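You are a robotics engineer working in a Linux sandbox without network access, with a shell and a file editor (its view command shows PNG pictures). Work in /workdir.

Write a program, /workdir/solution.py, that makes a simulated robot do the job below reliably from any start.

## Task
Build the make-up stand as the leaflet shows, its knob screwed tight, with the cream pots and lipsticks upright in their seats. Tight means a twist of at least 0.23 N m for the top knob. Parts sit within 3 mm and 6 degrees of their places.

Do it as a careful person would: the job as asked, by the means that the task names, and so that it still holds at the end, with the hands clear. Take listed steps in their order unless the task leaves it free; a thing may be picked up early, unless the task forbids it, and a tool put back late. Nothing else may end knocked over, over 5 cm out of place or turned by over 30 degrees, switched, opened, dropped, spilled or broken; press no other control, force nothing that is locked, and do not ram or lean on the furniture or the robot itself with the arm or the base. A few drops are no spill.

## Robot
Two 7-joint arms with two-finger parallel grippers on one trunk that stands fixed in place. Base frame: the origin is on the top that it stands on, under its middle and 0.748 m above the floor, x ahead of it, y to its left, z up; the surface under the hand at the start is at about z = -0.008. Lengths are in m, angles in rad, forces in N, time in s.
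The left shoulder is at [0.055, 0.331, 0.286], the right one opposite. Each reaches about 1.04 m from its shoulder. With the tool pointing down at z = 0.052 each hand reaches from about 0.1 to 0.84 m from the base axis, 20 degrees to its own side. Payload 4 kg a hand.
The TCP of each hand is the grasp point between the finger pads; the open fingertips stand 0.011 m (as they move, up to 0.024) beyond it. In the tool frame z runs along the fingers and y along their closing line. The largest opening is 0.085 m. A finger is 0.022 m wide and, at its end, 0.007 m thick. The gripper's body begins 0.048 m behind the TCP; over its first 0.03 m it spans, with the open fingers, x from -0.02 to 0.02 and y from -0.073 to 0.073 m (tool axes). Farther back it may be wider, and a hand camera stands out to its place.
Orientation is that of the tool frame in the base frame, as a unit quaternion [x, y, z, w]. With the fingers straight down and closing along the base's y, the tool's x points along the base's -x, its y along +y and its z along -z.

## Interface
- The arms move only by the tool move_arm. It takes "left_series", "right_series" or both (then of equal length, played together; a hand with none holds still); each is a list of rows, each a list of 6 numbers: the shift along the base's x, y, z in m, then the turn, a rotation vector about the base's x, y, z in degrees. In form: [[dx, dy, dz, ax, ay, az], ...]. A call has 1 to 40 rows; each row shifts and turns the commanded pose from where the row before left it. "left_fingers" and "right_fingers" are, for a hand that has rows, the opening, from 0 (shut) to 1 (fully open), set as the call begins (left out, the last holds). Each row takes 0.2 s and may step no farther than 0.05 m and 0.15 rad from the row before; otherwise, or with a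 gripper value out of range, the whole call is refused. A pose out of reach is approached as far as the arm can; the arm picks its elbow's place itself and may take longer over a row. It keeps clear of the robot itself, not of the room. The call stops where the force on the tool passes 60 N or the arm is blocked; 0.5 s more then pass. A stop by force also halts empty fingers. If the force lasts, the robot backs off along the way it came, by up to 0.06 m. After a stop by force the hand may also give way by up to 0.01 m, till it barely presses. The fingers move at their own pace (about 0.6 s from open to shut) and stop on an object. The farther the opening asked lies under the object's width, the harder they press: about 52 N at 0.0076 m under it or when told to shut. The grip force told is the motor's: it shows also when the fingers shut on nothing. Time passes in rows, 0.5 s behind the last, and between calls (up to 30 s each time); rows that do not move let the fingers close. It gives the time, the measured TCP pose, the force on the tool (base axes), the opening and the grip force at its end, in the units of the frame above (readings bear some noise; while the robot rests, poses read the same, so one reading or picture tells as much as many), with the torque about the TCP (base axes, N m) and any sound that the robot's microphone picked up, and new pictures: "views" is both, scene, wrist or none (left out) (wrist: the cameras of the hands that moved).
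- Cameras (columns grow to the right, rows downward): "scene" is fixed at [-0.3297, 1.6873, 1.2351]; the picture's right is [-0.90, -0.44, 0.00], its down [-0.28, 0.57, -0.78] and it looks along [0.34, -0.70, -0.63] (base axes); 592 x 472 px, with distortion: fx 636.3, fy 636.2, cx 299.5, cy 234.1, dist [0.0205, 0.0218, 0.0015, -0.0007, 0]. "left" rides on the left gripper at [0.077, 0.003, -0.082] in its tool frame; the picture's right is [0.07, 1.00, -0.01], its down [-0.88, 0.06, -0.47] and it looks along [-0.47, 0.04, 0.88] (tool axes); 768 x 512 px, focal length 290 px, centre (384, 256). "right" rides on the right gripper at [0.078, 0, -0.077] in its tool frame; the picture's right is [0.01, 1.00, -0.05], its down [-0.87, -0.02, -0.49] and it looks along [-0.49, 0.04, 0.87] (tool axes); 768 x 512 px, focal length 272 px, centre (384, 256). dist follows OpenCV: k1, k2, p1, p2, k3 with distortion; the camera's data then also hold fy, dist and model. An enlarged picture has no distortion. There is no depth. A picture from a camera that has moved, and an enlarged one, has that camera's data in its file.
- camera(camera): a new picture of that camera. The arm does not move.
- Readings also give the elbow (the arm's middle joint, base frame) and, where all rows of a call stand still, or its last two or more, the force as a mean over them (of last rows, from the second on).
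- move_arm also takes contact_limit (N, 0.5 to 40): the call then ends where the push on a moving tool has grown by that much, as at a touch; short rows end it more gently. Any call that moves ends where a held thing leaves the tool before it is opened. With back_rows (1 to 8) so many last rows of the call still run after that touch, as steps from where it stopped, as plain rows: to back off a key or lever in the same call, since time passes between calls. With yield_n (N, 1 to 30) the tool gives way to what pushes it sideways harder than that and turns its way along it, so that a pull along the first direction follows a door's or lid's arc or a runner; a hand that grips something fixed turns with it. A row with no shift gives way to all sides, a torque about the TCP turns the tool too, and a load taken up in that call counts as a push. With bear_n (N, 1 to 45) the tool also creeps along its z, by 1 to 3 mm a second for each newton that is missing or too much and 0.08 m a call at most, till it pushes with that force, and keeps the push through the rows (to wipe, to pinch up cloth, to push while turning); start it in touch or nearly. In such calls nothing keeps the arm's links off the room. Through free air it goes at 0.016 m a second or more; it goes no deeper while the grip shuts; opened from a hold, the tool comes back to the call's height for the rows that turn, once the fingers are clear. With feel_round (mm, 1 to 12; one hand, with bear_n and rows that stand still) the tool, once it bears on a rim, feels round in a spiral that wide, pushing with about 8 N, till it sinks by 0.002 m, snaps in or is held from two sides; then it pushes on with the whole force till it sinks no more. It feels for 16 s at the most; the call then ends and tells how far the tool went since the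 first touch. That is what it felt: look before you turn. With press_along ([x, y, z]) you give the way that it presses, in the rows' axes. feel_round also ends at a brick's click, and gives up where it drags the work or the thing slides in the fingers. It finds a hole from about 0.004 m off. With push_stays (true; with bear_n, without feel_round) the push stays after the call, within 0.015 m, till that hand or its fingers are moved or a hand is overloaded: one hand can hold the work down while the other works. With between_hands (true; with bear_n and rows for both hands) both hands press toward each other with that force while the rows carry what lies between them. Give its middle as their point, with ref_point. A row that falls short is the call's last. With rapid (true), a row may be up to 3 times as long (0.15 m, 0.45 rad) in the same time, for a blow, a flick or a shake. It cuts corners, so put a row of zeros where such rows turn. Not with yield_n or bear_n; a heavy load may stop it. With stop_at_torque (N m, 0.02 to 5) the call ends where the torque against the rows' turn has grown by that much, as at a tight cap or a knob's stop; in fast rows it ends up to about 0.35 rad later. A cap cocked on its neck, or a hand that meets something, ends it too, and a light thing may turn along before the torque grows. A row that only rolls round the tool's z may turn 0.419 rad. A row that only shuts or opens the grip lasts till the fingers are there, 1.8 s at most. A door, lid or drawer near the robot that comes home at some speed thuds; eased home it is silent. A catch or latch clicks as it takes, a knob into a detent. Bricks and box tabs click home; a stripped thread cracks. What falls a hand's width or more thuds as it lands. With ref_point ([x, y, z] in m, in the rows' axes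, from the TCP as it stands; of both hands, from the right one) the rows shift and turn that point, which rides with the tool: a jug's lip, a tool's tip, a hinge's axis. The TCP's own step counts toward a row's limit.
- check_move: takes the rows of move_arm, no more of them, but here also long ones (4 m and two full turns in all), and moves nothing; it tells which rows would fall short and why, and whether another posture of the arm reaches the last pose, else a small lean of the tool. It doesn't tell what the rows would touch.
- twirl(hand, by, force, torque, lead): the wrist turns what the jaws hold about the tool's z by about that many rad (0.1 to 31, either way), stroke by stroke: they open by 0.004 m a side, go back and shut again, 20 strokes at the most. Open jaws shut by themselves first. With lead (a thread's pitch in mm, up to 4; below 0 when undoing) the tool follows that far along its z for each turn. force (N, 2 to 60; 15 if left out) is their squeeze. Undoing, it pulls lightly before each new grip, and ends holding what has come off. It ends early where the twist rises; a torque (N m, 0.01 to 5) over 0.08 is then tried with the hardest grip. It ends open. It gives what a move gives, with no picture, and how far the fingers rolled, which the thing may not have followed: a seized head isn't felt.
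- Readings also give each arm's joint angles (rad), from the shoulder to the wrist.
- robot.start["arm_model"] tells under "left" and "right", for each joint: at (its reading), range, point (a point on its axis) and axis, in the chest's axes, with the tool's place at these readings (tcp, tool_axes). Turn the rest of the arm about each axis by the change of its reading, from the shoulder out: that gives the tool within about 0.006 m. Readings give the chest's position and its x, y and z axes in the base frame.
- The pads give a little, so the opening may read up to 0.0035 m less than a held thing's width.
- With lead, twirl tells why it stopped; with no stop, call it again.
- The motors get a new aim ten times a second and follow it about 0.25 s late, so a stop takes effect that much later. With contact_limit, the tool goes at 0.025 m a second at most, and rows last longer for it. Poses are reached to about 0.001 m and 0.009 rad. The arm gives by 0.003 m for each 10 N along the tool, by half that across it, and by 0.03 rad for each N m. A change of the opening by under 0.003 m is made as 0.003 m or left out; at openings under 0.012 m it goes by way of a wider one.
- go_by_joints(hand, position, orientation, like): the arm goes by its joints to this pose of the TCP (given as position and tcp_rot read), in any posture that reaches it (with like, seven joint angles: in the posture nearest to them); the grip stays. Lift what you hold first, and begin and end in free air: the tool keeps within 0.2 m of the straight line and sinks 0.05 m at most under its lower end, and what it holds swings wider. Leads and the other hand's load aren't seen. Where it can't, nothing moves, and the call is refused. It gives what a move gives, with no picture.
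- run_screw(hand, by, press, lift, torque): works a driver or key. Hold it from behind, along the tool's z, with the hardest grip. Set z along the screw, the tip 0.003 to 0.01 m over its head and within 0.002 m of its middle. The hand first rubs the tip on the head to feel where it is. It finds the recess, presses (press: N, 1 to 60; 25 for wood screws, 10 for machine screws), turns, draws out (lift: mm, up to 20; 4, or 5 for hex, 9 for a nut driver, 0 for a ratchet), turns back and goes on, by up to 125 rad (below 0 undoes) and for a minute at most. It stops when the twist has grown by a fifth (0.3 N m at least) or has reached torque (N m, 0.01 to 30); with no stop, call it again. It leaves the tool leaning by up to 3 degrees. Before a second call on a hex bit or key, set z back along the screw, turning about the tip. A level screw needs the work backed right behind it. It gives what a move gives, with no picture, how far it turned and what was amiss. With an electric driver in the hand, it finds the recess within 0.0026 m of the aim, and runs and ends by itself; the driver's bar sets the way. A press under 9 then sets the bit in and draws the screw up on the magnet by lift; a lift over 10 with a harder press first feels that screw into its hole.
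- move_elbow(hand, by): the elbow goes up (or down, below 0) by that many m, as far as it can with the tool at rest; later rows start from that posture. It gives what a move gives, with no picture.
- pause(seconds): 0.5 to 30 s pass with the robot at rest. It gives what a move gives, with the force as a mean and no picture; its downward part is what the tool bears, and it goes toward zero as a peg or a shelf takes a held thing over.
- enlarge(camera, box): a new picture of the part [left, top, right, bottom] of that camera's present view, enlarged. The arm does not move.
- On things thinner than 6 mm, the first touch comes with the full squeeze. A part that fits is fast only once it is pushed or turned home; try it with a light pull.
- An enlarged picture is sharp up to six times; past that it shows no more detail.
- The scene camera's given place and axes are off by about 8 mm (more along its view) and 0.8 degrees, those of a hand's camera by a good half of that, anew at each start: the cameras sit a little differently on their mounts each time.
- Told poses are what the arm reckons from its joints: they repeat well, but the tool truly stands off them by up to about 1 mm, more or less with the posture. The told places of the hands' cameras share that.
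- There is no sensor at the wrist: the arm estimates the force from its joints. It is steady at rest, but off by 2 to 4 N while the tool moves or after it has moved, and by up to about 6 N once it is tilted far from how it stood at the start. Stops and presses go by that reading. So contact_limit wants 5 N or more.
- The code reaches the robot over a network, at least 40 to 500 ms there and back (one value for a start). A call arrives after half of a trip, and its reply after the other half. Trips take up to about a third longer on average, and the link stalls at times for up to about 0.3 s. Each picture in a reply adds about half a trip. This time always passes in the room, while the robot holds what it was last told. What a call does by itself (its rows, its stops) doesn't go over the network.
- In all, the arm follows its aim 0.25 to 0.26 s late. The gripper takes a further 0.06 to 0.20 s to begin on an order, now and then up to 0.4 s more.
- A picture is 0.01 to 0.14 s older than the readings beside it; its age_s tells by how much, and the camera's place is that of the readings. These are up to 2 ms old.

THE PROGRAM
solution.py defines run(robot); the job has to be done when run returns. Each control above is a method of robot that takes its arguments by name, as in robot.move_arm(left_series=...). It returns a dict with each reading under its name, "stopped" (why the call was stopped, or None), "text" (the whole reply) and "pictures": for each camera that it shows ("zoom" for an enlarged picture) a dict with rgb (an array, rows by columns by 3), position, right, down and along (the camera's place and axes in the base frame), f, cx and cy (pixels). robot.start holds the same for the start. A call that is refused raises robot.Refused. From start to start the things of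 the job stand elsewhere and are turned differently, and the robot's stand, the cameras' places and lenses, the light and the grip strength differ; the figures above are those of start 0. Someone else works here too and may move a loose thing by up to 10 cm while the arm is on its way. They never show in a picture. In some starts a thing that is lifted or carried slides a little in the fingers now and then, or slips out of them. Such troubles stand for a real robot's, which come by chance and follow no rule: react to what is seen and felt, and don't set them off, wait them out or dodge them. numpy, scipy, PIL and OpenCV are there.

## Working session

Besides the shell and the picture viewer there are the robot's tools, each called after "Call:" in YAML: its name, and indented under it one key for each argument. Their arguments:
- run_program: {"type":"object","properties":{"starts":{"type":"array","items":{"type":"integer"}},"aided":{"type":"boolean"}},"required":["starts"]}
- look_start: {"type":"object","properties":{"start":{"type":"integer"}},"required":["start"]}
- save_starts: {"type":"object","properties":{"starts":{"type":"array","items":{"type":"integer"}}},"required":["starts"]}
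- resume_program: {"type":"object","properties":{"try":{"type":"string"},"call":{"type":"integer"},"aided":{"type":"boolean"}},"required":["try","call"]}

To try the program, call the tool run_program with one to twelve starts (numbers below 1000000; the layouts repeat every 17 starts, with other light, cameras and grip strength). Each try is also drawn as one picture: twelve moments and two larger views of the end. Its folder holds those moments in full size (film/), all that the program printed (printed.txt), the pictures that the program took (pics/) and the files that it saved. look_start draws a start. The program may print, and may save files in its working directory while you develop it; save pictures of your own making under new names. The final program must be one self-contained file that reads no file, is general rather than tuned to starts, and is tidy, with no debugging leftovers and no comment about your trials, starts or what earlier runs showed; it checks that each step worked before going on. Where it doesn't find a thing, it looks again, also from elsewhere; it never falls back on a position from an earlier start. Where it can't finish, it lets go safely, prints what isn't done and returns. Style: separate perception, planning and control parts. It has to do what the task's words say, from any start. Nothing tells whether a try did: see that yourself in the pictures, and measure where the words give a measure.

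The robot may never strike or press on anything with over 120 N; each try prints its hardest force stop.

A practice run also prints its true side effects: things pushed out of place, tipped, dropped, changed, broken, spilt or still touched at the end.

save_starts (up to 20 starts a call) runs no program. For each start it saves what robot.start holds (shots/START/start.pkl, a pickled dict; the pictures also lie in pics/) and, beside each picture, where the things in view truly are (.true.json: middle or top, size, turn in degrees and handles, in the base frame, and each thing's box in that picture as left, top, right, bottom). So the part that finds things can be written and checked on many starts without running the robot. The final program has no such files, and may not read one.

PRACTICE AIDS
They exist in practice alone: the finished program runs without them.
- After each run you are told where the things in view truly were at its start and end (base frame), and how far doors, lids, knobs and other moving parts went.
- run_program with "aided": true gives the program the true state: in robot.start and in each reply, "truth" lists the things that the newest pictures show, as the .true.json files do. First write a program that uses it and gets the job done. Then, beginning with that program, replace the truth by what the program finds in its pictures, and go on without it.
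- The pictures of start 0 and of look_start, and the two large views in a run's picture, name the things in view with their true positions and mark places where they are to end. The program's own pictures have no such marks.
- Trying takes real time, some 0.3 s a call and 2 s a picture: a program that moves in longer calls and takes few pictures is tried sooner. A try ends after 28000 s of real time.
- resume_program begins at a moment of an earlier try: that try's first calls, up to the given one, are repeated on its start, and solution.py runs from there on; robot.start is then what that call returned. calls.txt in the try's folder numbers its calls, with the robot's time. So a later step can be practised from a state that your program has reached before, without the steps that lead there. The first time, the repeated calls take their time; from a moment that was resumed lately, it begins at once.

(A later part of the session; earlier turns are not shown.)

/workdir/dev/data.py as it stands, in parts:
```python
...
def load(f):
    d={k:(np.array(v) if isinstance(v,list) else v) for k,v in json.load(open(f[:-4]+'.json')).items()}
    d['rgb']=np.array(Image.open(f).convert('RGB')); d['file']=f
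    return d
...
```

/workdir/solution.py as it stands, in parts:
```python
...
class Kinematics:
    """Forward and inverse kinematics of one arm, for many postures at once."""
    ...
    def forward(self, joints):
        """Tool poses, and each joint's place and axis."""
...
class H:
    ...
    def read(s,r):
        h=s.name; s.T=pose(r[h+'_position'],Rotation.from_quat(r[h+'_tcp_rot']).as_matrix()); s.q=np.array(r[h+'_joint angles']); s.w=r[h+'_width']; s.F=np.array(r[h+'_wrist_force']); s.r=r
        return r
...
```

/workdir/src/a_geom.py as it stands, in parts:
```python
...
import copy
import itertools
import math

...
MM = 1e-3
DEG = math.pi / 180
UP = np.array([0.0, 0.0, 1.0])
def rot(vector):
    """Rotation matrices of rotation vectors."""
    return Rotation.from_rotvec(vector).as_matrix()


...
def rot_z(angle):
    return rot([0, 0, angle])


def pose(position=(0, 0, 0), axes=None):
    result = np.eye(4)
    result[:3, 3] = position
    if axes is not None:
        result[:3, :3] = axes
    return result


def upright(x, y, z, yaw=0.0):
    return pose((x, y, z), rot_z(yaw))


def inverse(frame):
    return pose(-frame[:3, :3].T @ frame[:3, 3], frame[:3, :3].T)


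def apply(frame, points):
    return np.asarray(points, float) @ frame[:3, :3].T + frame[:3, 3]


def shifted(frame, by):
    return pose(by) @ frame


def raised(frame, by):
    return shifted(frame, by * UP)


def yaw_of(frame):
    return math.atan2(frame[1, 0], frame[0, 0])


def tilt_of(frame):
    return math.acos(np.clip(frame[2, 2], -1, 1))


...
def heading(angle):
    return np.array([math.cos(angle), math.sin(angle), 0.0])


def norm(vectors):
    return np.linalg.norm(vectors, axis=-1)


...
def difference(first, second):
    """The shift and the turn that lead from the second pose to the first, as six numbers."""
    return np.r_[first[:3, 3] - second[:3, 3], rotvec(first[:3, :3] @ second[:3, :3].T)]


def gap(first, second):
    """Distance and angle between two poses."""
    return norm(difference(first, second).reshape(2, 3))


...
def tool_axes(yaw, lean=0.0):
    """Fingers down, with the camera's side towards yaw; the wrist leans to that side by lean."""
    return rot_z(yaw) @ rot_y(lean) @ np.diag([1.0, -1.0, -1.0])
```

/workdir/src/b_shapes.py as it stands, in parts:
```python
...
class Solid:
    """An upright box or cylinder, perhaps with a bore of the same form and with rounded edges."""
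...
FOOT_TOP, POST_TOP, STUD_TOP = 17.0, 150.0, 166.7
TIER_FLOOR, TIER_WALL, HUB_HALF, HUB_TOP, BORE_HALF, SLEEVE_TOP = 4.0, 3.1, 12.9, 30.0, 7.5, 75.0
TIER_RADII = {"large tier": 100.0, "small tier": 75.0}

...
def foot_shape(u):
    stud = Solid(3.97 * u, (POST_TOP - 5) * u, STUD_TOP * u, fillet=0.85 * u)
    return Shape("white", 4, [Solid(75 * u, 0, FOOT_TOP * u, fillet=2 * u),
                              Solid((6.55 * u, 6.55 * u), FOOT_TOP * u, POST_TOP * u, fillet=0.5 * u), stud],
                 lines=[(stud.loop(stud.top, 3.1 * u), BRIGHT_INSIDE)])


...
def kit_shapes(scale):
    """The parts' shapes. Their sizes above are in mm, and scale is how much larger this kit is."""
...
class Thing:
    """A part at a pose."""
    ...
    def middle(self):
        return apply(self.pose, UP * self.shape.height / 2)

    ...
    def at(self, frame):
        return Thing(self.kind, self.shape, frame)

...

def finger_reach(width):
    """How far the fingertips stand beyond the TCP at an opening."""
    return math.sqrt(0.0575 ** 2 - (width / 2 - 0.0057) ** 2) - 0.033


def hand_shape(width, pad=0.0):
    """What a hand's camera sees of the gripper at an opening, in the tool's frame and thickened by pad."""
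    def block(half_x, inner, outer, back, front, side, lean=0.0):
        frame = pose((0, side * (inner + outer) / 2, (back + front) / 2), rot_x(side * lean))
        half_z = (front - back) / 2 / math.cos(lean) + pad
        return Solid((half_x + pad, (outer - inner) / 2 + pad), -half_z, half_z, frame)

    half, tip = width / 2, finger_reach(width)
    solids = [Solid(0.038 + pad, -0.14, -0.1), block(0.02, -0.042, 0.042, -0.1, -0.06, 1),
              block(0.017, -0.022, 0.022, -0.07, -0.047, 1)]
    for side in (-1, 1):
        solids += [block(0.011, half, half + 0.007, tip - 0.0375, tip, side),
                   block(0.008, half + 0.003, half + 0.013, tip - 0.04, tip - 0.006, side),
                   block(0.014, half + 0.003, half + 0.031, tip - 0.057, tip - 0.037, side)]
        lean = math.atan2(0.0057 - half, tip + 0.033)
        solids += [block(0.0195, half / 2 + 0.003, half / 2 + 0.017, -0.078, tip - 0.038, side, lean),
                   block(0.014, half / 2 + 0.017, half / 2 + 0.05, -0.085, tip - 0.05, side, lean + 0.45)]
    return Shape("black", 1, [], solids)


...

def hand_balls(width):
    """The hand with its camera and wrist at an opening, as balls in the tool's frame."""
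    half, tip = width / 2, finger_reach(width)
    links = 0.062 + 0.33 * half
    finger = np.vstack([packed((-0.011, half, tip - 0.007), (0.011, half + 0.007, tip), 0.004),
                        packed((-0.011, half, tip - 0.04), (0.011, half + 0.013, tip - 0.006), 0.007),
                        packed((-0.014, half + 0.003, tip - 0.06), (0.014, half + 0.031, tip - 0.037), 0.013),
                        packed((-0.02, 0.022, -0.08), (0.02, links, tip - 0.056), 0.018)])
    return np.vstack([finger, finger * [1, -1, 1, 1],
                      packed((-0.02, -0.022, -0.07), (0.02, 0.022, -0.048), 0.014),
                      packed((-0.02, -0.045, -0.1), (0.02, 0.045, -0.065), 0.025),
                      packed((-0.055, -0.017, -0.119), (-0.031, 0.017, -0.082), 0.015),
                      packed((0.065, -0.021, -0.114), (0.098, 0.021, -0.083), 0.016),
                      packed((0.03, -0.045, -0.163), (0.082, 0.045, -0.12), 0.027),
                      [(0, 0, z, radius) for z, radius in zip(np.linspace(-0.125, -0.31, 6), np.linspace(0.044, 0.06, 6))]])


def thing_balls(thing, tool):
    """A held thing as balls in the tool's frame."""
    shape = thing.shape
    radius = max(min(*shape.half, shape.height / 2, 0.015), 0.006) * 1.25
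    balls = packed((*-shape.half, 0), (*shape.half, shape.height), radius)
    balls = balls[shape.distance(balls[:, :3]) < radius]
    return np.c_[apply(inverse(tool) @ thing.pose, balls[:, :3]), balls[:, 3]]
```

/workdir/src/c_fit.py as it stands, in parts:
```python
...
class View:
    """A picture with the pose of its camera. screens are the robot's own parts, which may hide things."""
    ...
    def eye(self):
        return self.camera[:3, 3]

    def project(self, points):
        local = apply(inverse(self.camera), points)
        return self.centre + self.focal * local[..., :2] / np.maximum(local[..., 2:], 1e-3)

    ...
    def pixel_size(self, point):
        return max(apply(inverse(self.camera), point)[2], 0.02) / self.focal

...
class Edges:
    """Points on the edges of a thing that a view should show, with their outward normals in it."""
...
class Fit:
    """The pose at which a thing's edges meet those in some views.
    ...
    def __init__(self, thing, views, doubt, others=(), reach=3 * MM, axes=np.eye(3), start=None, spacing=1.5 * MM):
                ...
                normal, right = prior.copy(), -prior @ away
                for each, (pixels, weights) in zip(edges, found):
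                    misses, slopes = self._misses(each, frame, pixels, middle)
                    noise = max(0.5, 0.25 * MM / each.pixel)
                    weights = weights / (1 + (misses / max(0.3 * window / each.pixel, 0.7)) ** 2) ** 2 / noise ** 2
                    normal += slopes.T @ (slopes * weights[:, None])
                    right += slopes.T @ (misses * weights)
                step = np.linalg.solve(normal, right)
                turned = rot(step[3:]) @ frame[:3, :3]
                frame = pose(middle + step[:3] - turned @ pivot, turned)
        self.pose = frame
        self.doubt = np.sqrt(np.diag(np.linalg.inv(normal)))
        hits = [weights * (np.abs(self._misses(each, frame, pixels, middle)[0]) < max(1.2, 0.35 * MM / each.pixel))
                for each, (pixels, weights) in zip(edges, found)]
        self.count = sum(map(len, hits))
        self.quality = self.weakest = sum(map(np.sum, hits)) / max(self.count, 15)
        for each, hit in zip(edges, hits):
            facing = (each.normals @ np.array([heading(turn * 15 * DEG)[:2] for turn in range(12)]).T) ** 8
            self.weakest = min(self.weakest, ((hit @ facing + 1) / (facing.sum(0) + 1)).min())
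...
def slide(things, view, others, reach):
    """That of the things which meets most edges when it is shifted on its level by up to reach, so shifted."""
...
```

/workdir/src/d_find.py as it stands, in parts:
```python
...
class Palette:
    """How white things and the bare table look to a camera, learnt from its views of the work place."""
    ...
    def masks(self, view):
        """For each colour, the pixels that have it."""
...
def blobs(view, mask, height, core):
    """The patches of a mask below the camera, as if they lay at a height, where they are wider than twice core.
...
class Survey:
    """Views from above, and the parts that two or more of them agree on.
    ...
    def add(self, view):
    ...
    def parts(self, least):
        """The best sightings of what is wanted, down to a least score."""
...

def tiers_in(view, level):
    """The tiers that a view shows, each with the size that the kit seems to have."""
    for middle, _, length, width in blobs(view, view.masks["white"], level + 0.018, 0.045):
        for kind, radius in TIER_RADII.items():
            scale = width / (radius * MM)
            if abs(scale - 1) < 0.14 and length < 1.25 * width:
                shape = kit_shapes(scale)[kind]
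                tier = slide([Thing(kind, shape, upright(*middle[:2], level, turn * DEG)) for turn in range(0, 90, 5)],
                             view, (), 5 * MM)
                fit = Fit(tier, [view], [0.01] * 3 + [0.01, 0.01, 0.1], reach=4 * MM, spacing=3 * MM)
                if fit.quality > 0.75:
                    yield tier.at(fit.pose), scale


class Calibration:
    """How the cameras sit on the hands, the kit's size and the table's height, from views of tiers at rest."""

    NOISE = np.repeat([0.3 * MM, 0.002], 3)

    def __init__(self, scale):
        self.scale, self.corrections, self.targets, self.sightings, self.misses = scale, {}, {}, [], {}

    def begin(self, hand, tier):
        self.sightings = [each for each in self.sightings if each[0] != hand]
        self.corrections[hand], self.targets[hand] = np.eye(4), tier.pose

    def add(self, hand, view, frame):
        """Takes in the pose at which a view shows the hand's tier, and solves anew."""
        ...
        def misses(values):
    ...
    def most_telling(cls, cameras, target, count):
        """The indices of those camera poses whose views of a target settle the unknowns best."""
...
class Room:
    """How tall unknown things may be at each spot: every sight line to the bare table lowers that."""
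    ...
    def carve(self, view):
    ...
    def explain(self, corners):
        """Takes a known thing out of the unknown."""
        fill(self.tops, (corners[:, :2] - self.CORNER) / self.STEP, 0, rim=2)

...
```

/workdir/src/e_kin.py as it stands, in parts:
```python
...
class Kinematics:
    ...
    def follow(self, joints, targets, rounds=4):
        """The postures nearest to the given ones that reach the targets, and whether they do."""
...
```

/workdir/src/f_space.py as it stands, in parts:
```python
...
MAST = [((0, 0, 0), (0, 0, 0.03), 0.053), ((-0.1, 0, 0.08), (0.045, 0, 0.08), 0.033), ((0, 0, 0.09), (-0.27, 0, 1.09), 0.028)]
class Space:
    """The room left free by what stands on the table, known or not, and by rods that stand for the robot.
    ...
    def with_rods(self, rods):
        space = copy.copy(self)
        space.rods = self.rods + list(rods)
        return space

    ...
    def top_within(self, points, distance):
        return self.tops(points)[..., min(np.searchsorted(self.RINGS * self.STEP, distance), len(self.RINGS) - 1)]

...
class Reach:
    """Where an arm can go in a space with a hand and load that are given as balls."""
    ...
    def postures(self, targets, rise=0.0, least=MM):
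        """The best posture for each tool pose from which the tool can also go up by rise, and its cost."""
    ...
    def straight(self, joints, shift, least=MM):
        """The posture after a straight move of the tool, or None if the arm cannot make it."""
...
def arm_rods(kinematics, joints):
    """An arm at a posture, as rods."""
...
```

```bash
cd /workdir && cat > src/e_scene.py <<'E'
# =====================================================================================
# Perception: what is known of the work place
# =====================================================================================

class Place:
    """Where a part belongs, in the foot's frame, and on which part.

    entry is how far above that it meets the stand first; proud is how far above that it rests until screwed down.
    """

    def __init__(self, kind, frame, carrier=None, entry=0.0, proud=0.0):
        self.kind, self.frame, self.carrier, self.entry, self.proud = kind, frame, carrier, entry, proud


def leaflet_steps(shapes, u):
    """The places that each step of the leaflet fills."""
    foot = Place("foot", pose())

    def on_post(kind, height, proud=0.0):
        return Place(kind, pose(UP * height * u), foot, (STUD_TOP - height) * u, proud * u)

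    def on_tier(kind, tier, frames, entry):
        return [Place(kind, tier.frame @ frame, tier, (entry - TIER_FLOOR) * u) for frame in frames]

    large, small = on_post("large tier", FOOT_TOP), on_post("small tier", FOOT_TOP + HUB_TOP + SLEEVE_TOP)
    return [[foot], [large],
            on_tier("long divider", large, shapes["large tier"].slots, HUB_TOP),
            on_tier("pot", large, shapes["large tier"].seats, 11.5),
            [on_post("sleeve", FOOT_TOP + HUB_TOP)], [small],
            on_tier("short divider", small, shapes["small tier"].slots, HUB_TOP),
            [on_post("knob", FOOT_TOP + 2 * HUB_TOP + SLEEVE_TOP, proud=7.0)],
            on_tier("lipstick", small, shapes["small tier"].seats, 19.5)]


class Scene:
    """The room, the loose parts, and the stand with the places on it that are filled."""

    def __init__(self, room, scale):
        self.room, self.unit, self.shapes = room, scale * MM, kit_shapes(scale)
        self.steps = leaflet_steps(self.shapes, self.unit)
        self.places = [place for step in self.steps for place in step]
        self.loose, self.racks, self.filled, self.stand = [], [], [], pose()

    def part_at(self, place):
        return Thing(place.kind, self.shapes[place.kind], self.stand @ place.frame)

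    def built(self, but=None):
        return [self.part_at(place) for place in self.filled if place is not but]

    def things(self):
        return self.loose + self.racks + self.built()

    def stock(self, kind):
        return [thing for thing in self.loose if thing.kind == kind]

    def missing(self):
        """How many parts of each kind are neither built in nor known to be somewhere."""
        return Counter(place.kind for place in self.places if place not in self.filled) - \
            Counter(thing.kind for thing in self.loose)

    def take_in(self, thing):
        """Adds a loose part. The rack under a divider is of the table's colour, so it is assumed rather than seen."""
        self.loose.append(thing)
        self.room.explain(thing.corners)
        if "divider" in thing.kind and tilt_of(thing.pose) < 0.5 and not self.filled:
            self.racks.append(Thing("rack", self.shapes["rack"], upright(*thing.middle[:2], self.room.level, yaw_of(thing.pose))))
            self.room.explain(self.racks[-1].corners)

    def supposing(self, **changes):
        other = copy.copy(self)
        vars(other).update(changes)
        return other


E
mv src/e_kin.py src/f_kin.py; mv src/f_space.py src/g_space.py
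sed -i 's/^import math/import math\nfrom collections import Counter, namedtuple/' src/a_geom.py
cat > src/h_plan.py <<'E'
# =====================================================================================
# Planning: grasps, transfers, views and the building site
# =====================================================================================

class Hold:
    """A way to grip a part: tool poses in its frame, one for each lean, that take the fingers down to a point."""

    def __init__(self, lowest, yaw, width, depth, leans, beyond=8 * MM, cost=0.0):
        leans = np.array(leans) * DEG
        self.width, self.opening, self.depth = width, width + 0.0125, depth
        self.costs = cost + leans ** 2
        self.grasps = np.array([pose(lowest + UP * (beyond * math.cos(lean) + 0.011 * abs(math.sin(lean))), tool_axes(yaw, lean))
                                @ pose(UP * (beyond - finger_reach(width))) for lean in leans])


def holds(thing, u):
    """The ways to grip a part."""
    kind, shape = thing.kind, thing.shape

    def up_to(lean):
        return range(-lean, lean + 1, 10)

    def by_top(depth, leans, **more):
        return Hold(UP * (shape.height - depth * u), 0, 2 * shape.half[1], depth * u, leans, **more)

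    if kind == "foot":
        return [Hold(UP * (POST_TOP - 25) * u, 0, 2 * shape.solids[1].half[1], (STUD_TOP - POST_TOP + 25) * u, up_to(40))]
    if "tier" in kind:
        rim, lowest = shape.radius - TIER_WALL * u / 2, TIER_FLOOR * u + 3.5 * MM
        ways = [Hold(heading(turn * DEG) * rim + UP * lowest, (turn + side) * DEG, TIER_WALL * u,
                     shape.solids[0].top - lowest, up_to(20), beyond=4 * MM, cost=1)
                for turn in (22.5, 67.5) for side in (-90, 90)]
        by_hub = Hold(UP * (HUB_TOP - 8.3) * u, 0, 2 * HUB_HALF * u, 8.3 * u, up_to(10), beyond=3 * MM)
        return ways + [by_hub] * (kind == "small tier")
    if "divider" in kind:
        return [by_top(18 if kind == "long divider" else 16, up_to(40), beyond=6 * MM)]
    if kind in ("pot", "knob"):
        return [by_top(24 if kind == "pot" else 17, up_to(50), beyond=7 * MM)]
    if tilt_of(thing.pose) > 1:
        return [by_top(32, (-80, -70, -60, -50, 50, 60, 70, 80), beyond=3 * MM)]
    return [by_top(26 if kind == "lipstick" else 18, up_to(50))]


def like_turns(symmetry):
    """The turns round z that leave a part looking the same."""
    count = symmetry or 24
    return np.array([upright(0, 0, 0, 2 * math.pi * i / count) for i in range(count)])


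def viewing_poses(mount, point, leans, ranges, yaws=range(0, 360, 30)):
    """Tool poses that show a point in the part of the picture that the fingers leave free. Lean 0 looks straight down."""
    aside = 10 * DEG
    sight = np.array([-math.sin(aside), 0, math.cos(aside)])
    return np.array([pose(point, tool_axes(yaw * DEG, lean * DEG - aside)) @ pose(-mount[:3, 3] - distance * sight)
                     for yaw in yaws for lean in leans for distance in ranges])


Option = namedtuple("Option", "cost arm tool joints")
Transfer = namedtuple("Transfer", "cost arm thing hold grasp joints")
NO_TRANSFER = Transfer(np.inf, *[None] * 5)
HOVER = 0.07


def by_cost(choices):
    """Those of the choices that are possible, the cheapest first."""
    return sorted((choice for choice in choices if choice.cost < np.inf), key=lambda choice: choice.cost)


def effort(joints, others):
    return 0.3 * np.abs(joints - others).max(-1)


class Planner:
    """Chooses arms, grasps and postures. One arm works at a time while the other rests out of its way."""

    def __init__(self, arms):
        self.arms = arms
        self.trunk = MAST + [(arm.kinematics.shoulder * [1, 1, 0], arm.kinematics.shoulder, 0.062) for arm in arms]

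    def space(self, scene):
        return Space(scene.room, scene.things(), self.trunk)

    def other(self, arm):
        return self.arms[arm is self.arms[0]]

    def reach(self, arm, space, balls, other_joints=None):
        other = self.other(arm)
        rods = arm_rods(other.kinematics, other.rest if other_joints is None else other_joints)
        return Reach(arm.kinematics, space.with_rods(rods), balls)

    def start_cost(self, arm, joints):
        """What it takes to get an arm to these postures, and the other one out of its way."""
        return effort(joints, arm.joints) + effort(self.other(arm).joints, self.other(arm).rest)

    def options(self, arm, space, tools, balls, rise=0.0, least=MM):
        """An option for each tool pose, of endless cost if the arm cannot take it."""
        joints, costs = self.reach(arm, space, balls).postures(tools, rise, least)
        return [Option(cost, arm, *rest) for cost, *rest in zip(costs + self.start_cost(arm, joints), tools, joints)]

    def rests(self, arm, space):
        """Options for an arm to wait high up, drawn in and turned outward."""
        shoulder = arm.kinematics.shoulder
        sides = [(side * DEG, yaw * DEG) for side in range(-90, 91, 30) for yaw in (-90, 0, 90)]
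        tools = np.array([pose(shoulder + heading(side) * 0.28 + UP * 0.17, tool_axes(side + yaw)) for side, yaw in sides])
        joints, costs = self.reach(arm, space, hand_balls(0.06), self.other(arm).joints).postures(tools, least=0.025)
        costs += [abs(side - math.copysign(1, shoulder[1])) + 0.1 * abs(yaw) for side, yaw in sides]
        return by_cost(Option(cost, arm, *rest) for cost, *rest in zip(costs, tools, joints))

    def looks(self, space, point, leans, ranges, arms=None):
        """Options to look at a point with an empty hand."""
        return by_cost(option for arm in arms or self.arms for option in self.options(
            arm, space, viewing_poses(arm.mount, point, leans, ranges), hand_balls(LOOKING_WIDTH), least=0.025))

    def next_overview(self, scene, interest, visited, radius):
        """Options to look down on a new spot that is within radius of one of the spots of interest."""
        spots = np.mgrid[-0.2:0.9:0.05, -1:1.05:0.05].reshape(2, -1).T
        apart = norm(spots[:, None] - np.array([*visited, (9, 9)])).min(1)
        away = norm(spots[:, None] - np.array(interest)[:, :2]).min(1)
        costs = away + 0.5 * norm(spots - visited[-1]) if visited else away
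        space = self.space(scene)
        for index in sorted(np.flatnonzero((apart > 0.14) & (away < radius)), key=costs.__getitem__):
            arms = [arm for arm in self.arms if norm(spots[index] - arm.kinematics.shoulder[:2]) < 0.7]
            options = arms and self.looks(space, np.r_[spots[index], scene.room.level], [0], [0.53, 0.44], arms)
            if options:
                return spots[index], options
        return None, []

    def grips(self, arm, space, hold, frame, symmetry, rise):
        """Postures and costs for gripping a part at a pose, indexed by the hold's lean and by the part's like turns."""
        tools = frame @ like_turns(symmetry) @ hold.grasps[:, None]
        joints, costs = self.reach(arm, space, hand_balls(hold.opening)).postures(tools.reshape(-1, 4, 4), rise)
        return joints.reshape(*tools.shape[:2], 7), costs.reshape(tools.shape[:2])

    def transfers(self, scene, space, things, goals, rise, any_turn=False):
        """For each of the things, the best transfer to each of the goals."""
        table, placings = [[NO_TRANSFER] * len(goals) for _ in things], {}
        for (row, thing), arm in itertools.product(zip(table, things), self.arms):
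            symmetry = thing.shape.symmetry
            for hold in holds(thing, scene.unit):
                picks, pick_costs = self.grips(arm, space, hold, thing.pose, symmetry, HOVER)
                pick_costs = pick_costs + hold.costs[:, None] + self.start_cost(arm, picks)
                for column, goal in enumerate(goals if pick_costs.min() < np.inf else []):
                    key = arm, hold.grasps.tobytes(), column
                    if key not in placings:
                        placings[key] = self.grips(arm, space, hold, goal, 0 if any_turn else symmetry, rise)
                    puts, put_costs = placings[key]
                    costs = pick_costs[:, :, None] + put_costs[:, None] + effort(picks[:, :, None], puts[:, None])
                    lean, turn, _ = np.unravel_index(costs.argmin(), costs.shape)
                    if costs.min() < row[column].cost:
                        grasp = like_turns(symmetry)[turn] @ hold.grasps[lean]
                        row[column] = Transfer(costs.min(), arm, thing, hold, grasp, picks[lean, turn])
        return table

    def pairings(self, scene, places):
        """Loose parts matched to places of one step, as (transfer, place), the cheapest first."""
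        things = scene.stock(places[0].kind)
        space = self.space(scene.supposing(filled=scene.filled + places))
        goals = [raised(scene.part_at(place).pose, place.proud) for place in places]
        table = self.transfers(scene, space, things, goals, max(places[0].entry + 0.03, HOVER))
        costs = np.reshape([[min(transfer.cost, 99) for transfer in row] for row in table], (len(things), len(places)))
        pairs = [(table[row][column], places[column]) for row, column in zip(*linear_sum_assignment(costs))]
        return sorted((pair for pair in pairs if pair[0].cost < np.inf), key=lambda pair: pair[0].cost)

    def free_spots(self, scene, radius, near):
        """Spots among the kit with bare table to a radius round them, the nearest to a point first."""
        level, space = scene.room.level, self.space(scene)
        spots = np.mgrid[0.16:0.66:0.03, -0.75:0.76:0.03, level:level + 1].reshape(3, -1).T
        spots = spots[(space.top_within(spots, min(radius + 0.03, 0.09)) < level + 0.004) & (norm(spots - scene.stand[:3, 3]) < 0.4)]
        spots = spots[norm(spots - scene.stand[:3, 3]) > scene.shapes["large tier"].radius + radius + 0.05]
        awkward = np.min([np.abs(norm((spots - arm.kinematics.shoulder)[:, :2]) - 0.45) for arm in self.arms], axis=0)
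        return spots[np.argsort(norm(spots - near) + 2 * np.maximum(awkward - 0.08, 0))]

    def screwing(self, scene):
        """Options for one hand to straddle a long divider and for the other to turn the knob, or None."""
        knob = scene.part_at(next(place for place in scene.places if place.proud))
        hold = holds(knob, scene.unit)[0]
        space, choices = self.space(scene), []
        for turner in self.arms:
            tools = knob.pose @ like_turns(0) @ hold.grasps[hold.costs.argmin()]
            turning = by_cost(self.options(turner, space, tools, hand_balls(hold.opening), HOVER))
            if len(turning) < 20:
                continue
            start = min(turning, key=lambda option: abs(option.joints[6]) + option.cost)
            axis = start.tool[:3, 3] + np.outer([0.05, 0.11, 0.17, 0.3], UP)
            swept = space.with_rods([(axis[0], axis[1], 0.08), (axis[2], axis[3], 0.125)])
            tools = np.array([scene.part_at(place).pose @ pose(np.array([30, 0, 33]) * scene.unit, tool_axes(side, lean * math.cos(side)))
                              @ pose(-0.017 * UP) for place in scene.filled if place.kind == "long divider"
                              for side in (0, math.pi) for lean in np.radians([40, 50, 60, 70])])
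            holder = self.other(turner)
            joints, costs = self.reach(holder, swept, hand_balls(STRADDLING_WIDTH), start.joints).postures(
                tools @ pose(-STRADDLING_WAY * UP), 0.04)
            reached = holder.kinematics.follow(joints, tools)[1]
            choices += [(option.cost + start.cost, option, start) for option in by_cost(
                Option(cost, holder, *rest) for cost, *rest in zip(np.where(reached, costs, np.inf), tools, joints))]
        return min(choices, key=lambda choice: choice[0])[1:] if choices else None

    @staticmethod
    def in_the_way(scene, stand):
        """The loose things that have to go before the stand can be built at a pose."""
        def gap_to(thing):
            return norm((thing.corners - stand[:3, 3])[:, :2]).min()

        radii = {"large tier": scene.shapes["foot"].radius, "foot": -1}
        return [thing for thing in scene.loose + scene.racks if
                gap_to(thing) < radii.get(thing.kind, scene.shapes["large tier"].radius) + 0.012]

    def extra_moves(self, scene, stand, most):
        """How many moves beyond the leaflet's it takes to build the stand at a pose, if fewer than most."""
        cleared = self.in_the_way(scene, stand)
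        extra = len(cleared)
        scene = scene.supposing(stand=stand, filled=scene.steps[0],
                                loose=[thing for thing in scene.loose if thing not in cleared and thing.kind != "foot"])
        for places in scene.steps[1:]:
            kind, served = places[0].kind, [place for _, place in self.pairings(scene, places)]
            extra += (len(scene.stock(kind)) - len(served)) * (3 if "divider" in kind else 1.2)
            scene = scene.supposing(filled=scene.filled + places, loose=[thing for thing in scene.loose if thing.kind != kind])
            if extra >= most or not all(self._reachable(scene, place) for place in places if place not in served) or \
                    (places[0].proud and not self.screwing(scene)):
                note("site fails at", kind, extra, len(served))  #dev
                return np.inf
        return extra

    def _reachable(self, scene, place):
        part, space = scene.part_at(place), self.space(scene)
        return any(self.grips(arm, space, hold, part.pose, part.shape.symmetry, HOVER)[1].min() < np.inf
                   for arm in self.arms for hold in holds(part, scene.unit))

    def site(self, scene, foot):
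        """The pose at which to build the stand: where the foot is, unless another saves work."""
        def clutter(stand):
            return sum(1 if thing.shape.radius < 0.025 else 99 for thing in self.in_the_way(scene, stand))

        best = foot.pose
        least = self.extra_moves(scene, best, 20) if clutter(best) < 20 else np.inf
        if least <= 1:
            return best
        level, space = scene.room.level, self.space(scene)
        spots = np.mgrid[0.24:0.55:0.02, -0.3:0.31:0.02, level:level + 1].reshape(3, -1).T
        spots = spots[self.space(scene.supposing(loose=[], racks=[])).top_within(spots, 0.09) < level + 0.004]
        strain = np.max([np.abs(norm((spots - arm.kinematics.shoulder)[:, :2]) - 0.46) for arm in self.arms], axis=0)
        ranks = np.array([clutter(pose(spot)) for spot in spots]) + 10 * strain + norm(spots - foot.pose[:3, 3])
        tried = []
        for spot in spots[[index for index in np.argsort(ranks) if ranks[index] < 20]]:
            if len(tried) >= 10 or any(norm(spot - other) < 0.05 for other in tried) or clutter(pose(spot)) + 1 >= least:
                continue
            tried.append(spot)
            bare = self.space(scene.supposing(loose=[thing for thing in scene.loose if thing not in self.in_the_way(scene, pose(spot))]))
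            for stand in (upright(*spot, yaw * DEG) for yaw in (0, 45)):
                if clutter(stand) + 1 < least and self.transfers(scene, bare, [foot], [stand], HOVER)[0][0].cost < np.inf:
                    extra = 1 + self.extra_moves(scene, stand, min(least - 1, 20))
                    note("site", spot, yaw_of(stand), extra)  #dev
                    best, least = (stand, extra) if extra < least else (best, least)
        return best


E
```

```text
(no output)
```

```bash
cd /workdir && python - <<'E'
s=open('src/h_plan.py').read()
s=s.replace("HOVER = 0.07\n","""HOVER = 0.07  # how far above a grip the hand stops to look
LOOKING_WIDTH = 0.014  # an opening at which the fingers hide little
STRADDLING_WIDTH, STRADDLING_WAY = 0.016, 0.035  # the opening at which, and the way by which, they go over a divider
""")
s=s.replace("        level, space = scene.room.level, self.space(scene)\n        spots = np.mgrid[0.24","        level = scene.room.level\n        spots = np.mgrid[0.24")
open('src/h_plan.py','w').write(s)
s=open('src/d_find.py').read()
i,j=s.index('def tiers_in('),s.index('class Calibration')
s=s[:i]+'''def discs_in(view, level):
    """The tiers and the foot as far as a view shows them, each with the size that the kit seems to have."""
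    for middle, _, length, width in blobs(view, view.masks["white"], level + 0.018, 0.045):
        for kind, radius in DISC_RADII.items():
            scale = width / (radius * MM)
            if abs(scale - 1) < 0.14 and length < 1.25 * width:
                disc = Thing(kind, kit_shapes(scale)[kind], upright(*middle[:2], level))
                disc = slide(turned(disc, range(0, 90, 5)), view, (), 5 * MM)
                fit = Fit(disc, [view], [0.01] * 3 + [0.01, 0.01, 0.1], reach=4 * MM, spacing=3 * MM)
                if fit.quality > 0.75:
                    yield disc.at(fit.pose), scale
                    break


'''+s[j:]
open('src/d_find.py','w').write(s)
s=open('src/b_shapes.py').read()
s=s.replace('TIER_RADII = {"large tier": 100.0, "small tier": 75.0}','DISC_RADII = {"large tier": 100.0, "small tier": 75.0, "foot": 75.0}').replace('TIER_RADII','DISC_RADII').replace('Solid(75 * u, 0, FOOT_TOP','Solid(DISC_RADII["foot"] * u, 0, FOOT_TOP')
s=s.replace('''def finger_reach(''','''def turned(thing, degrees):
    """The thing turned round the vertical through its middle by each of some angles."""
    return [thing.at(pose(thing.middle, rot_z(turn * DEG)) @ shifted(thing.pose, -thing.middle)) for turn in degrees]


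def finger_reach(''')
open('src/b_shapes.py','w').write(s)
s=open('src/c_fit.py').read()
s=s.replace("""                turned = rot(step[3:]) @ frame[:3, :3]
                frame = pose(middle + step[:3] - turned @ pivot, turned)
""","""                frame = pose(middle + step[:3], rot(step[3:])) @ shifted(frame, -middle)
""")
open('src/c_fit.py','w').write(s)
E
cat > src/i_arm.py <<'E'
# =====================================================================================
# Control: one arm with its gripper and camera
# =====================================================================================

class Trouble(Exception):
    """A step did not go as planned."""


class Dropped(Trouble):
    """The hand has lost what it held."""


class Arm:
    """load is the thing that the hand holds, with its pose in the tool's frame, and hold is the way it is held."""

    FULL_WIDTH = 0.085
    FREE_BOX = (166, 0, 602, 290)  # the part of the picture beyond the fingers

    def __init__(self, robot, name):
        start = robot.start
        self.robot, self.name = robot, name
        self.kinematics = Kinematics(start["arm_model"][name], pose(start["chest position"], np.array(start["chest axes"]).T))
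        self.load = self.hold = self.palette = None
        self._read(start)
        self.rest = self.joints
        self.first_view = View(start["pictures"][name])
        self.mount, self.correction = inverse(self.pose) @ self.first_view.told, pose()

    def _read(self, reply):
        def reading(name):
            return np.array(reply[f"{self.name}_{name}"])

        self.pose = pose(reading("position"), Rotation.from_quat(reading("tcp_rot")).as_matrix())
        self.joints = self.kinematics.follow(reading("joint angles")[None], self.pose[None], 2)[0][0]
        self.width, self.squeeze, self.twist = reading("width"), reading("gripper_force"), reading("moment")[2]
        self.stopped = reply["stopped"]
        trace(self, reply)  #dev
        if self.load and ("left the tool" in (self.stopped or "") or self.squeeze < 0.5 or
                          self.width < max(self.hold.width - 4 * MM, MM)):
            kind, self.load = self.load.kind, None
            raise Dropped(f"the {kind} slipped out of the fingers")

    @property
    def held(self):
        return self.load.at(self.pose @ self.load.pose)

    def balls(self):
        """The hand as it is now, with its load."""
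        return np.vstack([hand_balls(self.width)] + ([thing_balls(self.load)] if self.load else []))

    def _rows(self, rows, opening=None, **limits):
        if opening is not None:
            limits[f"{self.name}_fingers"] = float(np.clip(opening / self.FULL_WIDTH, 0, 1))
        rows = np.array(rows) / np.repeat([1, DEG], 3)
        self._read(self.robot.move_arm(**{f"{self.name}_series": rows.tolist()}, **limits))

    def _rows_through(self, targets, step):
        rows = []
        for start, end in zip([self.pose, *targets], targets):
            count = max(math.ceil((gap(start, end) / [step, 0.12]).max()), 1)
            rows += [difference(end, start) / count] * count
        return rows

    def _check_arrival(self, target):
        if self.stopped or (gap(self.pose, target) > [0.006, 0.04]).any():
            raise Trouble(f"the {self.name} arm did not get where it was sent: {self.stopped or 'out of reach'}")

    def move(self, *targets, opening=None):
        """Moves the tool in straight lines through the poses."""
        self._rows(self._rows_through(targets, 0.025 if self.load else 0.04), opening)
        self._check_arrival(targets[-1])

    def feel(self, target, force=8):
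        """Moves towards a pose till the tool meets that much force. Returns how far it stopped short."""
        self._rows(self._rows_through([target], 0.02), contact_limit=force)
        return gap(self.pose, target)[0]

    def swing(self, joints):
        """Turns all joints evenly to a posture."""
        start = self.joints
        for share in np.linspace(0, 1, math.ceil(np.abs(joints - start)[:6].max() / 1.1 + 1e-9) + 1)[1:]:
            like = start + share * (joints - start)
            target = self.kinematics.forward(like[None])[0][0]
            self._read(self.robot.go_by_joints(hand=self.name, position=target[:3, 3].tolist(), like=like.tolist(),
                                               orientation=Rotation.from_matrix(target[:3, :3]).as_quat().tolist()))
            self._check_arrival(target)

    def travel(self, route, target):
        """Goes up to the route, along it, and down to the target."""
        first, last = self.kinematics.forward(np.array([route[0], route[-1]]))[0]
        if gap(first, self.pose)[0] > 0.01:
            self.move(first)
        for joints in route[1:]:
            self.swing(joints)
        if gap(last, target)[0] > 0.01:
            self.move(target)

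    def open_to(self, opening):
        self._rows([np.zeros(6)], opening)

    def grip(self, width):
        """Grips a sturdy thing hard, and tells whether it has the expected width."""
        self.open_to(width - 0.008)
        return self.squeeze > 5 and -min(3.5 * MM, width - MM) < self.width - width < 2.5 * MM

    def grip_gently(self, width):
        """Shuts a little farther each time till the fingers just bear on a fragile thing, and tells whether they do."""
        for under in np.arange(0.8, 2.7, 0.33) * MM:
            if self.width < width + 2 * MM:
                self.open_to(width + 4 * MM)
            self.open_to(width - under)
            if self.squeeze >= 1.7:
                return True
        return False

    def roll(self, angle, step, sink=0.0, **limits):
        """Turns the upright tool clockwise, as seen from above, by step in each row."""
        count = max(math.ceil(abs(angle) / step), 1)
        self._rows([np.array([0, 0, -sink, 0, 0, -angle]) / count] * count, **limits)

    def _view(self, picture):
        screens = [Thing("hand", hand_shape(self.width, MM), self.pose)]
        view = View(picture, self.correction, screens)
        if self.palette:
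            view.masks = self.palette.masks(view)
        return view

    def outlook(self, tool):
        """A view without a picture of its own, which tells what the camera would have before it at a tool pose."""
        view = copy.copy(self.first_view)
        view.camera = tool @ self.mount @ self.correction
        view.screens = [Thing("hand", hand_shape(self.width, MM), tool)]
        view.screens += [self.load.at(tool @ self.load.pose)] if self.load else []
        return view

    def look(self, points, margin=0.012):
        """An enlarged view of the points and of a margin round them."""
        outlook = self.outlook(self.pose)
        pixels, border = outlook.project(points), margin / outlook.pixel_size(points.mean(0))
        low = np.clip(pixels.min(0) - border, 0, outlook.size - 64)
        high = np.clip(pixels.max(0) + border, low + 64, outlook.size)
        return self._view(self.robot.enlarge(camera=self.name, box=np.r_[low, high].astype(int).tolist())["pictures"]["zoom"])

    def wide_view(self):
        return self._view(self.robot.camera(camera=self.name)["pictures"][self.name])

    def overview(self):
        """The whole picture, and an enlarged one of what lies beyond the fingers."""
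        return [self.wide_view(), self._view(self.robot.enlarge(camera=self.name, box=list(self.FREE_BOX))["pictures"]["zoom"])]


E
python - <<'E'
s=open('/workdir/src/b_shapes.py').read()
s=s.replace('''def thing_balls(thing, tool):
    """A held thing as balls in the tool's frame."""''','''def thing_balls(thing):
    """Balls that cover a thing."""''').replace("apply(inverse(tool) @ thing.pose, balls[:, :3])","apply(thing.pose, balls[:, :3])")
s=s.replace("def hand_shape(","@functools.lru_cache(64)\ndef hand_shape(").replace("def hand_balls(","@functools.lru_cache(64)\ndef hand_balls(")
open('/workdir/src/b_shapes.py','w').write(s)
s=open('/workdir/src/a_geom.py').read()
s=s.replace("import itertools","import functools\nimport itertools")
open('/workdir/src/a_geom.py','w').write(s)
s=open('/workdir/src/i_arm.py').read()
s=s.replace("""            return np.array(reply[f"{self.name}_{name}"])""","""            return reply[f"{self.name}_{name}"]""").replace('reading("joint angles")[None]','[reading("joint angles")]')
open('/workdir/src/i_arm.py','w').write(s)
E
cat > src/j_scout.py <<'E'
# =====================================================================================
# Control: getting about and looking
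# =====================================================================================

class Scout:
    """Moves the arms through free room, and keeps the scene up to date with what their cameras show."""

    def __init__(self, robot):
        self.arms = [Arm(robot, "left"), Arm(robot, "right")]
        self.planner = Planner(self.arms)
        self.scene = None
        self.overviews = []  # (arm, view) since the present search began
        self.free = [point + 0.16 * heading(turn) for arm in self.arms for turn in np.arange(12) * 30 * DEG
                     for point in (arm.kinematics.shoulder, arm.pose[:3, 3])]

    def go(self, options, opening=None, make_way=True):
        """Takes the first of the options to which a route is free, and returns it."""
        for option in options[:12]:
            arm, other = option.arm, self.planner.other(option.arm)
            if make_way:
                self.rest(other)
            balls = arm.balls() if opening is None else np.vstack([arm.balls(), hand_balls(opening)])
            reach = self.planner.reach(arm, self.planner.space(self.scene), balls, other.joints)
            route = reach.route(arm.joints, option.joints, self.planner.detours(arm, option.joints))
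            if route:
                arm.travel(route, option.tool)
                if opening is not None and abs(arm.width - opening) > 3 * MM:
                    arm.open_to(opening)
                return option
            note("no route", arm.name, arm.joints, option.joints)  #dev
        raise Trouble("no arm can get to where it is needed")

    def rest(self, arm):
        if np.abs(arm.joints - arm.rest).max() > 0.1:
            self.go([Option(0, arm, arm.kinematics.forward(arm.rest[None])[0][0], arm.rest)], make_way=False)
            arm.rest = arm.joints

    def shift(self, arm, shifts):
        """Moves the tool by the first of the shifts that is free, and tells whether there was one."""
        reach = self.planner.reach(arm, self.planner.space(self.scene), arm.balls(), self.planner.other(arm).joints)
        for shift in shifts:
            if reach.straight(arm.joints, shift, 0.01) is not None:
                arm.move(shifted(arm.pose, shift))
                return True
        return False

    def explore(self):
        """Maps the table, calibrates both cameras and finds all parts."""
        middle = np.mean([arm.pose[:3, 3] for arm in self.arms], axis=0)
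        self.overviews = []
        for arm in self.arms:
            arm.rise_to(0.44, LOOKING_WIDTH)
        self.overviews = [(arm, view) for arm in self.arms for view in arm.overview()]
        self._rebuild_scene(1.0, -0.005)
        discs, done = {}, 0
        while True:
            for _, view in self.overviews[done:]:
                discs.update({disc.kind: (disc, scale) for disc, scale in discs_in(view, self.scene.room.level)
                              if view.enlarged or disc.kind not in discs})
            done = len(self.overviews)
            note("discs", [(kind, disc.pose[:3, 3], scale) for kind, (disc, scale) in discs.items()])  #dev
            if len(discs) == len(DISC_RADII) or not self._look_down([middle], 0.7):
                break
        for disc, _ in discs.values():
            self.scene.take_in(disc)
        tiers = [disc for disc in self.scene.loose if "tier" in disc.kind]
        if not tiers:
            raise Trouble("the tiers are nowhere to be seen")
        calibration = Calibration(np.median([scale for _, scale in discs.values()]))
        for arm in sorted(self.arms, key=lambda arm: -effort(arm.joints, arm.rest)):
            self._calibrate(arm, tiers, calibration)
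        self._rebuild_scene(calibration.scale, calibration.level)
        self.search([discs["foot"][0].middle if "foot" in discs else middle], afresh=False)

    def _rebuild_scene(self, scale, level):
        """Begins the scene anew from the overviews, with the cameras as they are known now."""
        room = Room(level, self.free)
        for arm in self.arms:
            views = [view for owner, view in self.overviews if owner is arm]
            arm.palette = Palette([arm.first_view] + [view for view in views if not view.enlarged], level)
            for view in views:
                view.camera, view.masks = view.told @ arm.correction, arm.palette.masks(view)
                room.carve(view)
        for start, _, radius in self.planner.trunk:
            room.explain(Solid(radius, 0, 0, pose(start)).corners)
        self.scene = Scene(room, scale)
        self._choose_rests()

    def _choose_rests(self):
        space = self.planner.space(self.scene)
        for arm in self.arms:
            arm.rest = next((option.joints for option in self.planner.rests(arm, space)), arm.rest)

    def _look_down(self, interest, radius):
        """Takes an overview from a new spot near those of interest, and tells whether there was one."""
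        options = self.planner.next_overview(self.scene, interest, [view.eye[:2] for _, view in self.overviews], radius)
        if options:
            arm = self.go(options, LOOKING_WIDTH).arm
            for view in arm.overview():
                self.scene.room.carve(view)
                self.overviews.append((arm, view))
        return bool(options)

    def _calibrate(self, arm, tiers, calibration):
        """Looks at a tier from several sides to learn how the camera sits on the hand."""
        space = self.planner.space(self.scene)
        tier, options = max(((tier, self.planner.looks(space, tier.middle, (-30, 0, 35), (0.19, 0.32), [arm])) for tier in tiers),
                            key=lambda choice: len(choice[1]))
        options = [options[index] for index in
                   calibration.most_telling([option.tool @ arm.mount for option in options], tier.middle, 7)]
        calibration.begin(arm.name, tier)
        good = 0
        for option in sorted(options, key=lambda option: option.joints[6] * -np.sign(arm.joints[6])):
            self.go([option], LOOKING_WIDTH)
            tier = Thing(tier.kind, kit_shapes(calibration.scale)[tier.kind], calibration.targets[arm.name])
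            view = arm.look(tier.corners, 0.015)
            starts = [each.at(raised(each.pose, up * MM)) for each in turned(tier, (-2, 0, 2)) for up in (-7, 0, 7)]
            fit = Fit(tier, [view], [0.01] * 3 + [0.03] * 3, start=slide(starts, view, (), 0.014).pose)
            shot("cal", view, tier, fit)  #dev
            if fit.quality > 0.7:
                good += 1
                calibration.add(arm.name, view, fit.pose)
                for each in self.arms:
                    each.correction = calibration.corrections.get(each.name, each.correction)
        note("calibrated", arm.name, good, calibration.misses, calibration.scale, calibration.level, difference(arm.correction, pose()) * 1e3)  #dev
        if good < 5 or calibration.misses[arm.name] > 2.5:
            raise Trouble(f"the views of the {arm.name} camera do not agree")

    def search(self, near, afresh=True):
        """Finds the parts that are missing from the scene, looking near the given points first."""
        scene = self.scene
        if afresh:
            self.overviews = []
        survey = Survey(scene.shapes, scene.room.level, scene.missing(), scene.loose + scene.built())
        while True:
            for _, view in self.overviews[len(survey.views):]:
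                survey.add(view)
            found = survey.parts(0.62)
            aside = [thing.middle for thing in found if min(norm((view.eye - thing.middle)[:2]) for view in survey.views) > 0.17]
            note("search", len(survey.views), survey.wanted - Counter(thing.kind for thing in found), len(aside))  #dev
            if len(found) < sum(survey.wanted.values()):
                if not self._look_down(aside, 0.1) and not self._look_down(near, 0.7):
                    break
            elif not self._look_down(aside, 0.1):
                break
        for thing in survey.parts(0.45):
            scene.take_in(thing)
            note("found", thing.kind, thing.middle, "yaw %.0f tilt %.1f" % (yaw_of(thing.pose) / DEG, tilt_of(thing.pose) / DEG), [round(q, 2) for q, t in survey.sightings if t is thing])  #dev
        self.overviews = []


E
python - <<'E'
s=open('/workdir/src/j_scout.py').read()
s=s.replace("""        self.overviews = []
        for arm in self.arms:
            arm.rise_to""","""        for arm in self.arms:
            arm.rise_to""")
open('/workdir/src/j_scout.py','w').write(s)
s=open('/workdir/src/i_arm.py').read()
s=s.replace('''    def feel(self''','''    def rise_to(self, height, opening=None):
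        """Goes straight up to a height, as far as the arm can."""
        self._rows(self._rows_through([raised(self.pose, max(height - self.pose[2, 3], 0))], 0.04), opening)

    def feel(self''')
open('/workdir/src/i_arm.py','w').write(s)
s=open('/workdir/src/h_plan.py').read()
i,j=s.index('    def next_overview('),s.index('    def grips(')
s=s[:i]+'''    def next_overview(self, scene, interest, visited, radius):
        """Options to look down on a spot, not yet visited, that is within radius of one of interest."""
        spots = np.mgrid[-0.2:0.9:0.05, -1:1.05:0.05].reshape(2, -1).T
        apart, away = (np.min([np.full(len(spots), np.inf)] + [norm(spots - point[:2]) for point in points], axis=0)
                       for points in (visited, interest))
        costs = away + sum(0.3 * norm(spots - point) for point in visited[-1:])
        space = self.space(scene)
        for index in sorted(np.flatnonzero((apart > 0.13) & (away < radius)), key=costs.__getitem__):
            arms = [arm for arm in self.arms if norm(spots[index] - arm.kinematics.shoulder[:2]) < 0.75]
            options = self.looks(space, np.r_[spots[index], scene.room.level], [0], [0.53, 0.44], arms)
            if options:
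                return options
        return []

    @staticmethod
    def detours(arm, joints):
        """Postures by way of which an arm may get to a posture that it cannot swing to directly."""
        turns = (arm.rest[0], (arm.joints[0] + joints[0]) / 2, 0)
        return [np.r_[turn, arm.rest[1:6], (arm.joints[6] + joints[6]) / 2] for turn in turns]

'''+s[j:]
s=s.replace("ranges, arms=None):","ranges, arms):").replace("for arm in arms or self.arms for","for arm in arms for")
open('/workdir/src/h_plan.py','w').write(s)
E
cat > dev/hooks.py <<'E'

import time as _time, pickle as _pickle, os as _os
np.set_printoptions(precision=3, suppress=True, linewidth=220)
_LOG = open('log.txt', 'w'); _S = dict(t=0, n=0, calls=0)
def note(*a): print('%6.1f %5.1f' % (_S['t'], _time.process_time()), *a, file=_LOG, flush=True)
def trace(arm, r):
    _S['t'] = r['time_s']; h = arm.name
    extra = [l for l in r['text'].split('\n') if 'heard' in l or 'reach' in l]
    note('   .', h[0], (arm.pose[:3, 3] * 1e3).round(1), 'F', r[h + '_wrist_force'], 'w %.1f g %.1f Mz %.2f' % (arm.width * 1e3, arm.squeeze, arm.twist), (r['stopped'] or '')[:75], *extra)
def shot(tag, view, thing, fit=None, others=()):
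    _S['n'] += 1; _os.makedirs('o', exist_ok=True); im = view.rgb.copy()
    for t, col in ((thing, (255, 0, 0)), (thing.at(fit.pose) if fit else None, (0, 255, 0))):
        if t is None: continue
        for p in view.project(apply(t.pose, Edges(t, view, others).local)):
            cv2.circle(im, tuple(int(round(x * 16)) for x in p), 20, col, -1, cv2.LINE_AA, 4)
    cv2.imwrite('o/%03d_%s.jpg' % (_S['n'], tag), im[..., ::-1])
    if fit:
        d = np.r_[(thing.at(fit.pose).middle - thing.middle) * 1e3, difference(fit.pose, thing.pose)[3:] / DEG]
        note('FIT %03d' % _S['n'], tag, thing.kind, 'q %.2f w %.2f n %d' % (fit.quality, fit.weakest, fit.count), d.round(1))
def keep(name, scout):
    sc = scout.scene
    _pickle.dump(dict(tops=sc.room.tops, border=sc.room.border, level=sc.room.level, scale=sc.unit / MM, stand=sc.stand,
                      loose=[(t.kind, t.pose) for t in sc.loose], racks=[t.pose for t in sc.racks], filled=[sc.places.index(p) for p in sc.filled],
                      arms={a.name: dict(joints=a.joints, rest=a.rest, correction=a.correction, mount=a.mount, palette=vars(a.palette)) for a in scout.arms}), open(name + '.pkl', 'wb'))
E
cat > dev/build.py <<'E'
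import glob,sys,re
src=''.join(open(f).read() for f in sorted(glob.glob('/workdir/src/*.py'))).rstrip('\n')+'\n'
if 'final' in sys.argv:
    src=''.join(l for l in src.splitlines(True) if not l.rstrip().endswith('#dev'))
else:
    src+=open('/workdir/dev/hooks.py').read()+''.join(open(f).read() for f in sys.argv[1:])
compile(src,'solution.py','exec'); open('/workdir/solution.py','w').write(src); print(src.count('\n'),'lines')
E
cat > dev/x_explore.py <<'E'
def run(robot):
    s=Scout(robot)
    try: s.explore()
    finally:
        if s.scene: keep('scene',s)
    print('missing',dict(s.scene.missing()),'t',_S['t'],'cpu %.0f'%_time.process_time())
E
python dev/build.py dev/x_explore.py
```

```text
1778 lines
```

Call:
run_program:
  starts: [12]
  aided: true

```text
start 12: the program crashed; ended at 231 s after 115 calls; force stops 0; side effects: none; picture: runs/020_start12/film.png
truly, at the start (base frame, m): stand foot middle [0.24, -0.009, 0.087], turned 99.0 degrees; large tier middle [0.525, 0.292, 0.016], turned -88.0 degrees; small tier middle [0.454, -0.286, 0.016], turned -120.0 degrees; square sleeve middle [0.371, -0.075, 0.039], turned 123.0 degrees; long divider middle [0.282, 0.324, 0.027], turned 18.0 degrees; long divider middle [0.294, 0.288, 0.027], turned 18.0 degrees; long divider middle [0.306, 0.252, 0.027], turned 18.0 degrees; long divider middle [0.325, 0.22, 0.027], turned 19.0 degrees; short divider middle [0.264, -0.199, 0.023], turned 26.0 degrees; short divider middle [0.28, -0.233, 0.023], turned 26.0 degrees; short divider middle [0.297, -0.267, 0.023], turned 26.0 degrees; short divider middle [0.323, -0.295, 0.023], turned 25.0 degrees; cream pot middle [0.497, 0.021, 0.02], turned 124.0 degrees; lipstick middle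 [0.129, -0.185, 0.038], turned 34.0 degrees; cream pot middle [0.214, 0.417, 0.02], turned -114.0 degrees; lipstick middle [0.169, -0.302, 0.038], turned -135.0 degrees
truly, at the end (base frame, m): stand foot middle [0.24, -0.009, 0.087], turned 99.0 degrees; large tier middle [0.525, 0.292, 0.016], turned -88.0 degrees; small tier middle [0.454, -0.286, 0.016], turned -120.0 degrees; square sleeve middle [0.371, -0.075, 0.039], turned 123.0 degrees; long divider middle [0.282, 0.324, 0.027], turned 18.0 degrees; long divider middle [0.294, 0.288, 0.027], turned 18.0 degrees; long divider middle [0.306, 0.252, 0.027], turned 18.0 degrees; long divider middle [0.325, 0.22, 0.027], turned 19.0 degrees; short divider middle [0.264, -0.199, 0.023], turned 26.0 degrees; short divider middle [0.28, -0.233, 0.023], turned 26.0 degrees; short divider middle [0.297, -0.267, 0.023], turned 26.0 degrees; short divider middle [0.323, -0.295, 0.023], turned 25.0 degrees; cream pot middle [0.497, 0.021, 0.02], turned 124.0 degrees; cream pot middle [0.214, 0.417, 0.02], turned -114.0 degrees; lipstick middle [0.169, -0.302, 0.038], turned -135.0 degrees; cream pot middle [0.478, -0.123, 0.02], turned 115.0 degrees
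Traceback (most recent call last):
  File "solution.py", line 1775, in run
    try: s.explore()
         ~~~~~~~~~^^
  File "solution.py", line 1672, in explore
    self.search([discs["foot"][0].middle if "foot" in discs else middle], afresh=False)
    ~~~~~~~~~~~^^^^^^^^^^^^^^^^^^^^^^^^^^^^^^^^^^^^^^^^^^^^^^^^^^^^^^^^^^^^^^^^^^^^^^^^
  File "solution.py", line 1741, in search
    if not self._look_down(aside, 0.1) and not self._look_down(near, 0.7):
                                               ~~~~~~~~~~~~~~~^^^^^^^^^^^
  File "solution.py", line 1697, in _look_down
    arm = self.go(options, LOOKING_WIDTH).arm
          ~~~~~~~^^^^^^^^^^^^^^^^^^^^^^^^
  File "solution.py", line 1631, in go
    raise Trouble("no arm can get to where it is needed")
<run_path>.Trouble: no arm can get to where it is needed
```

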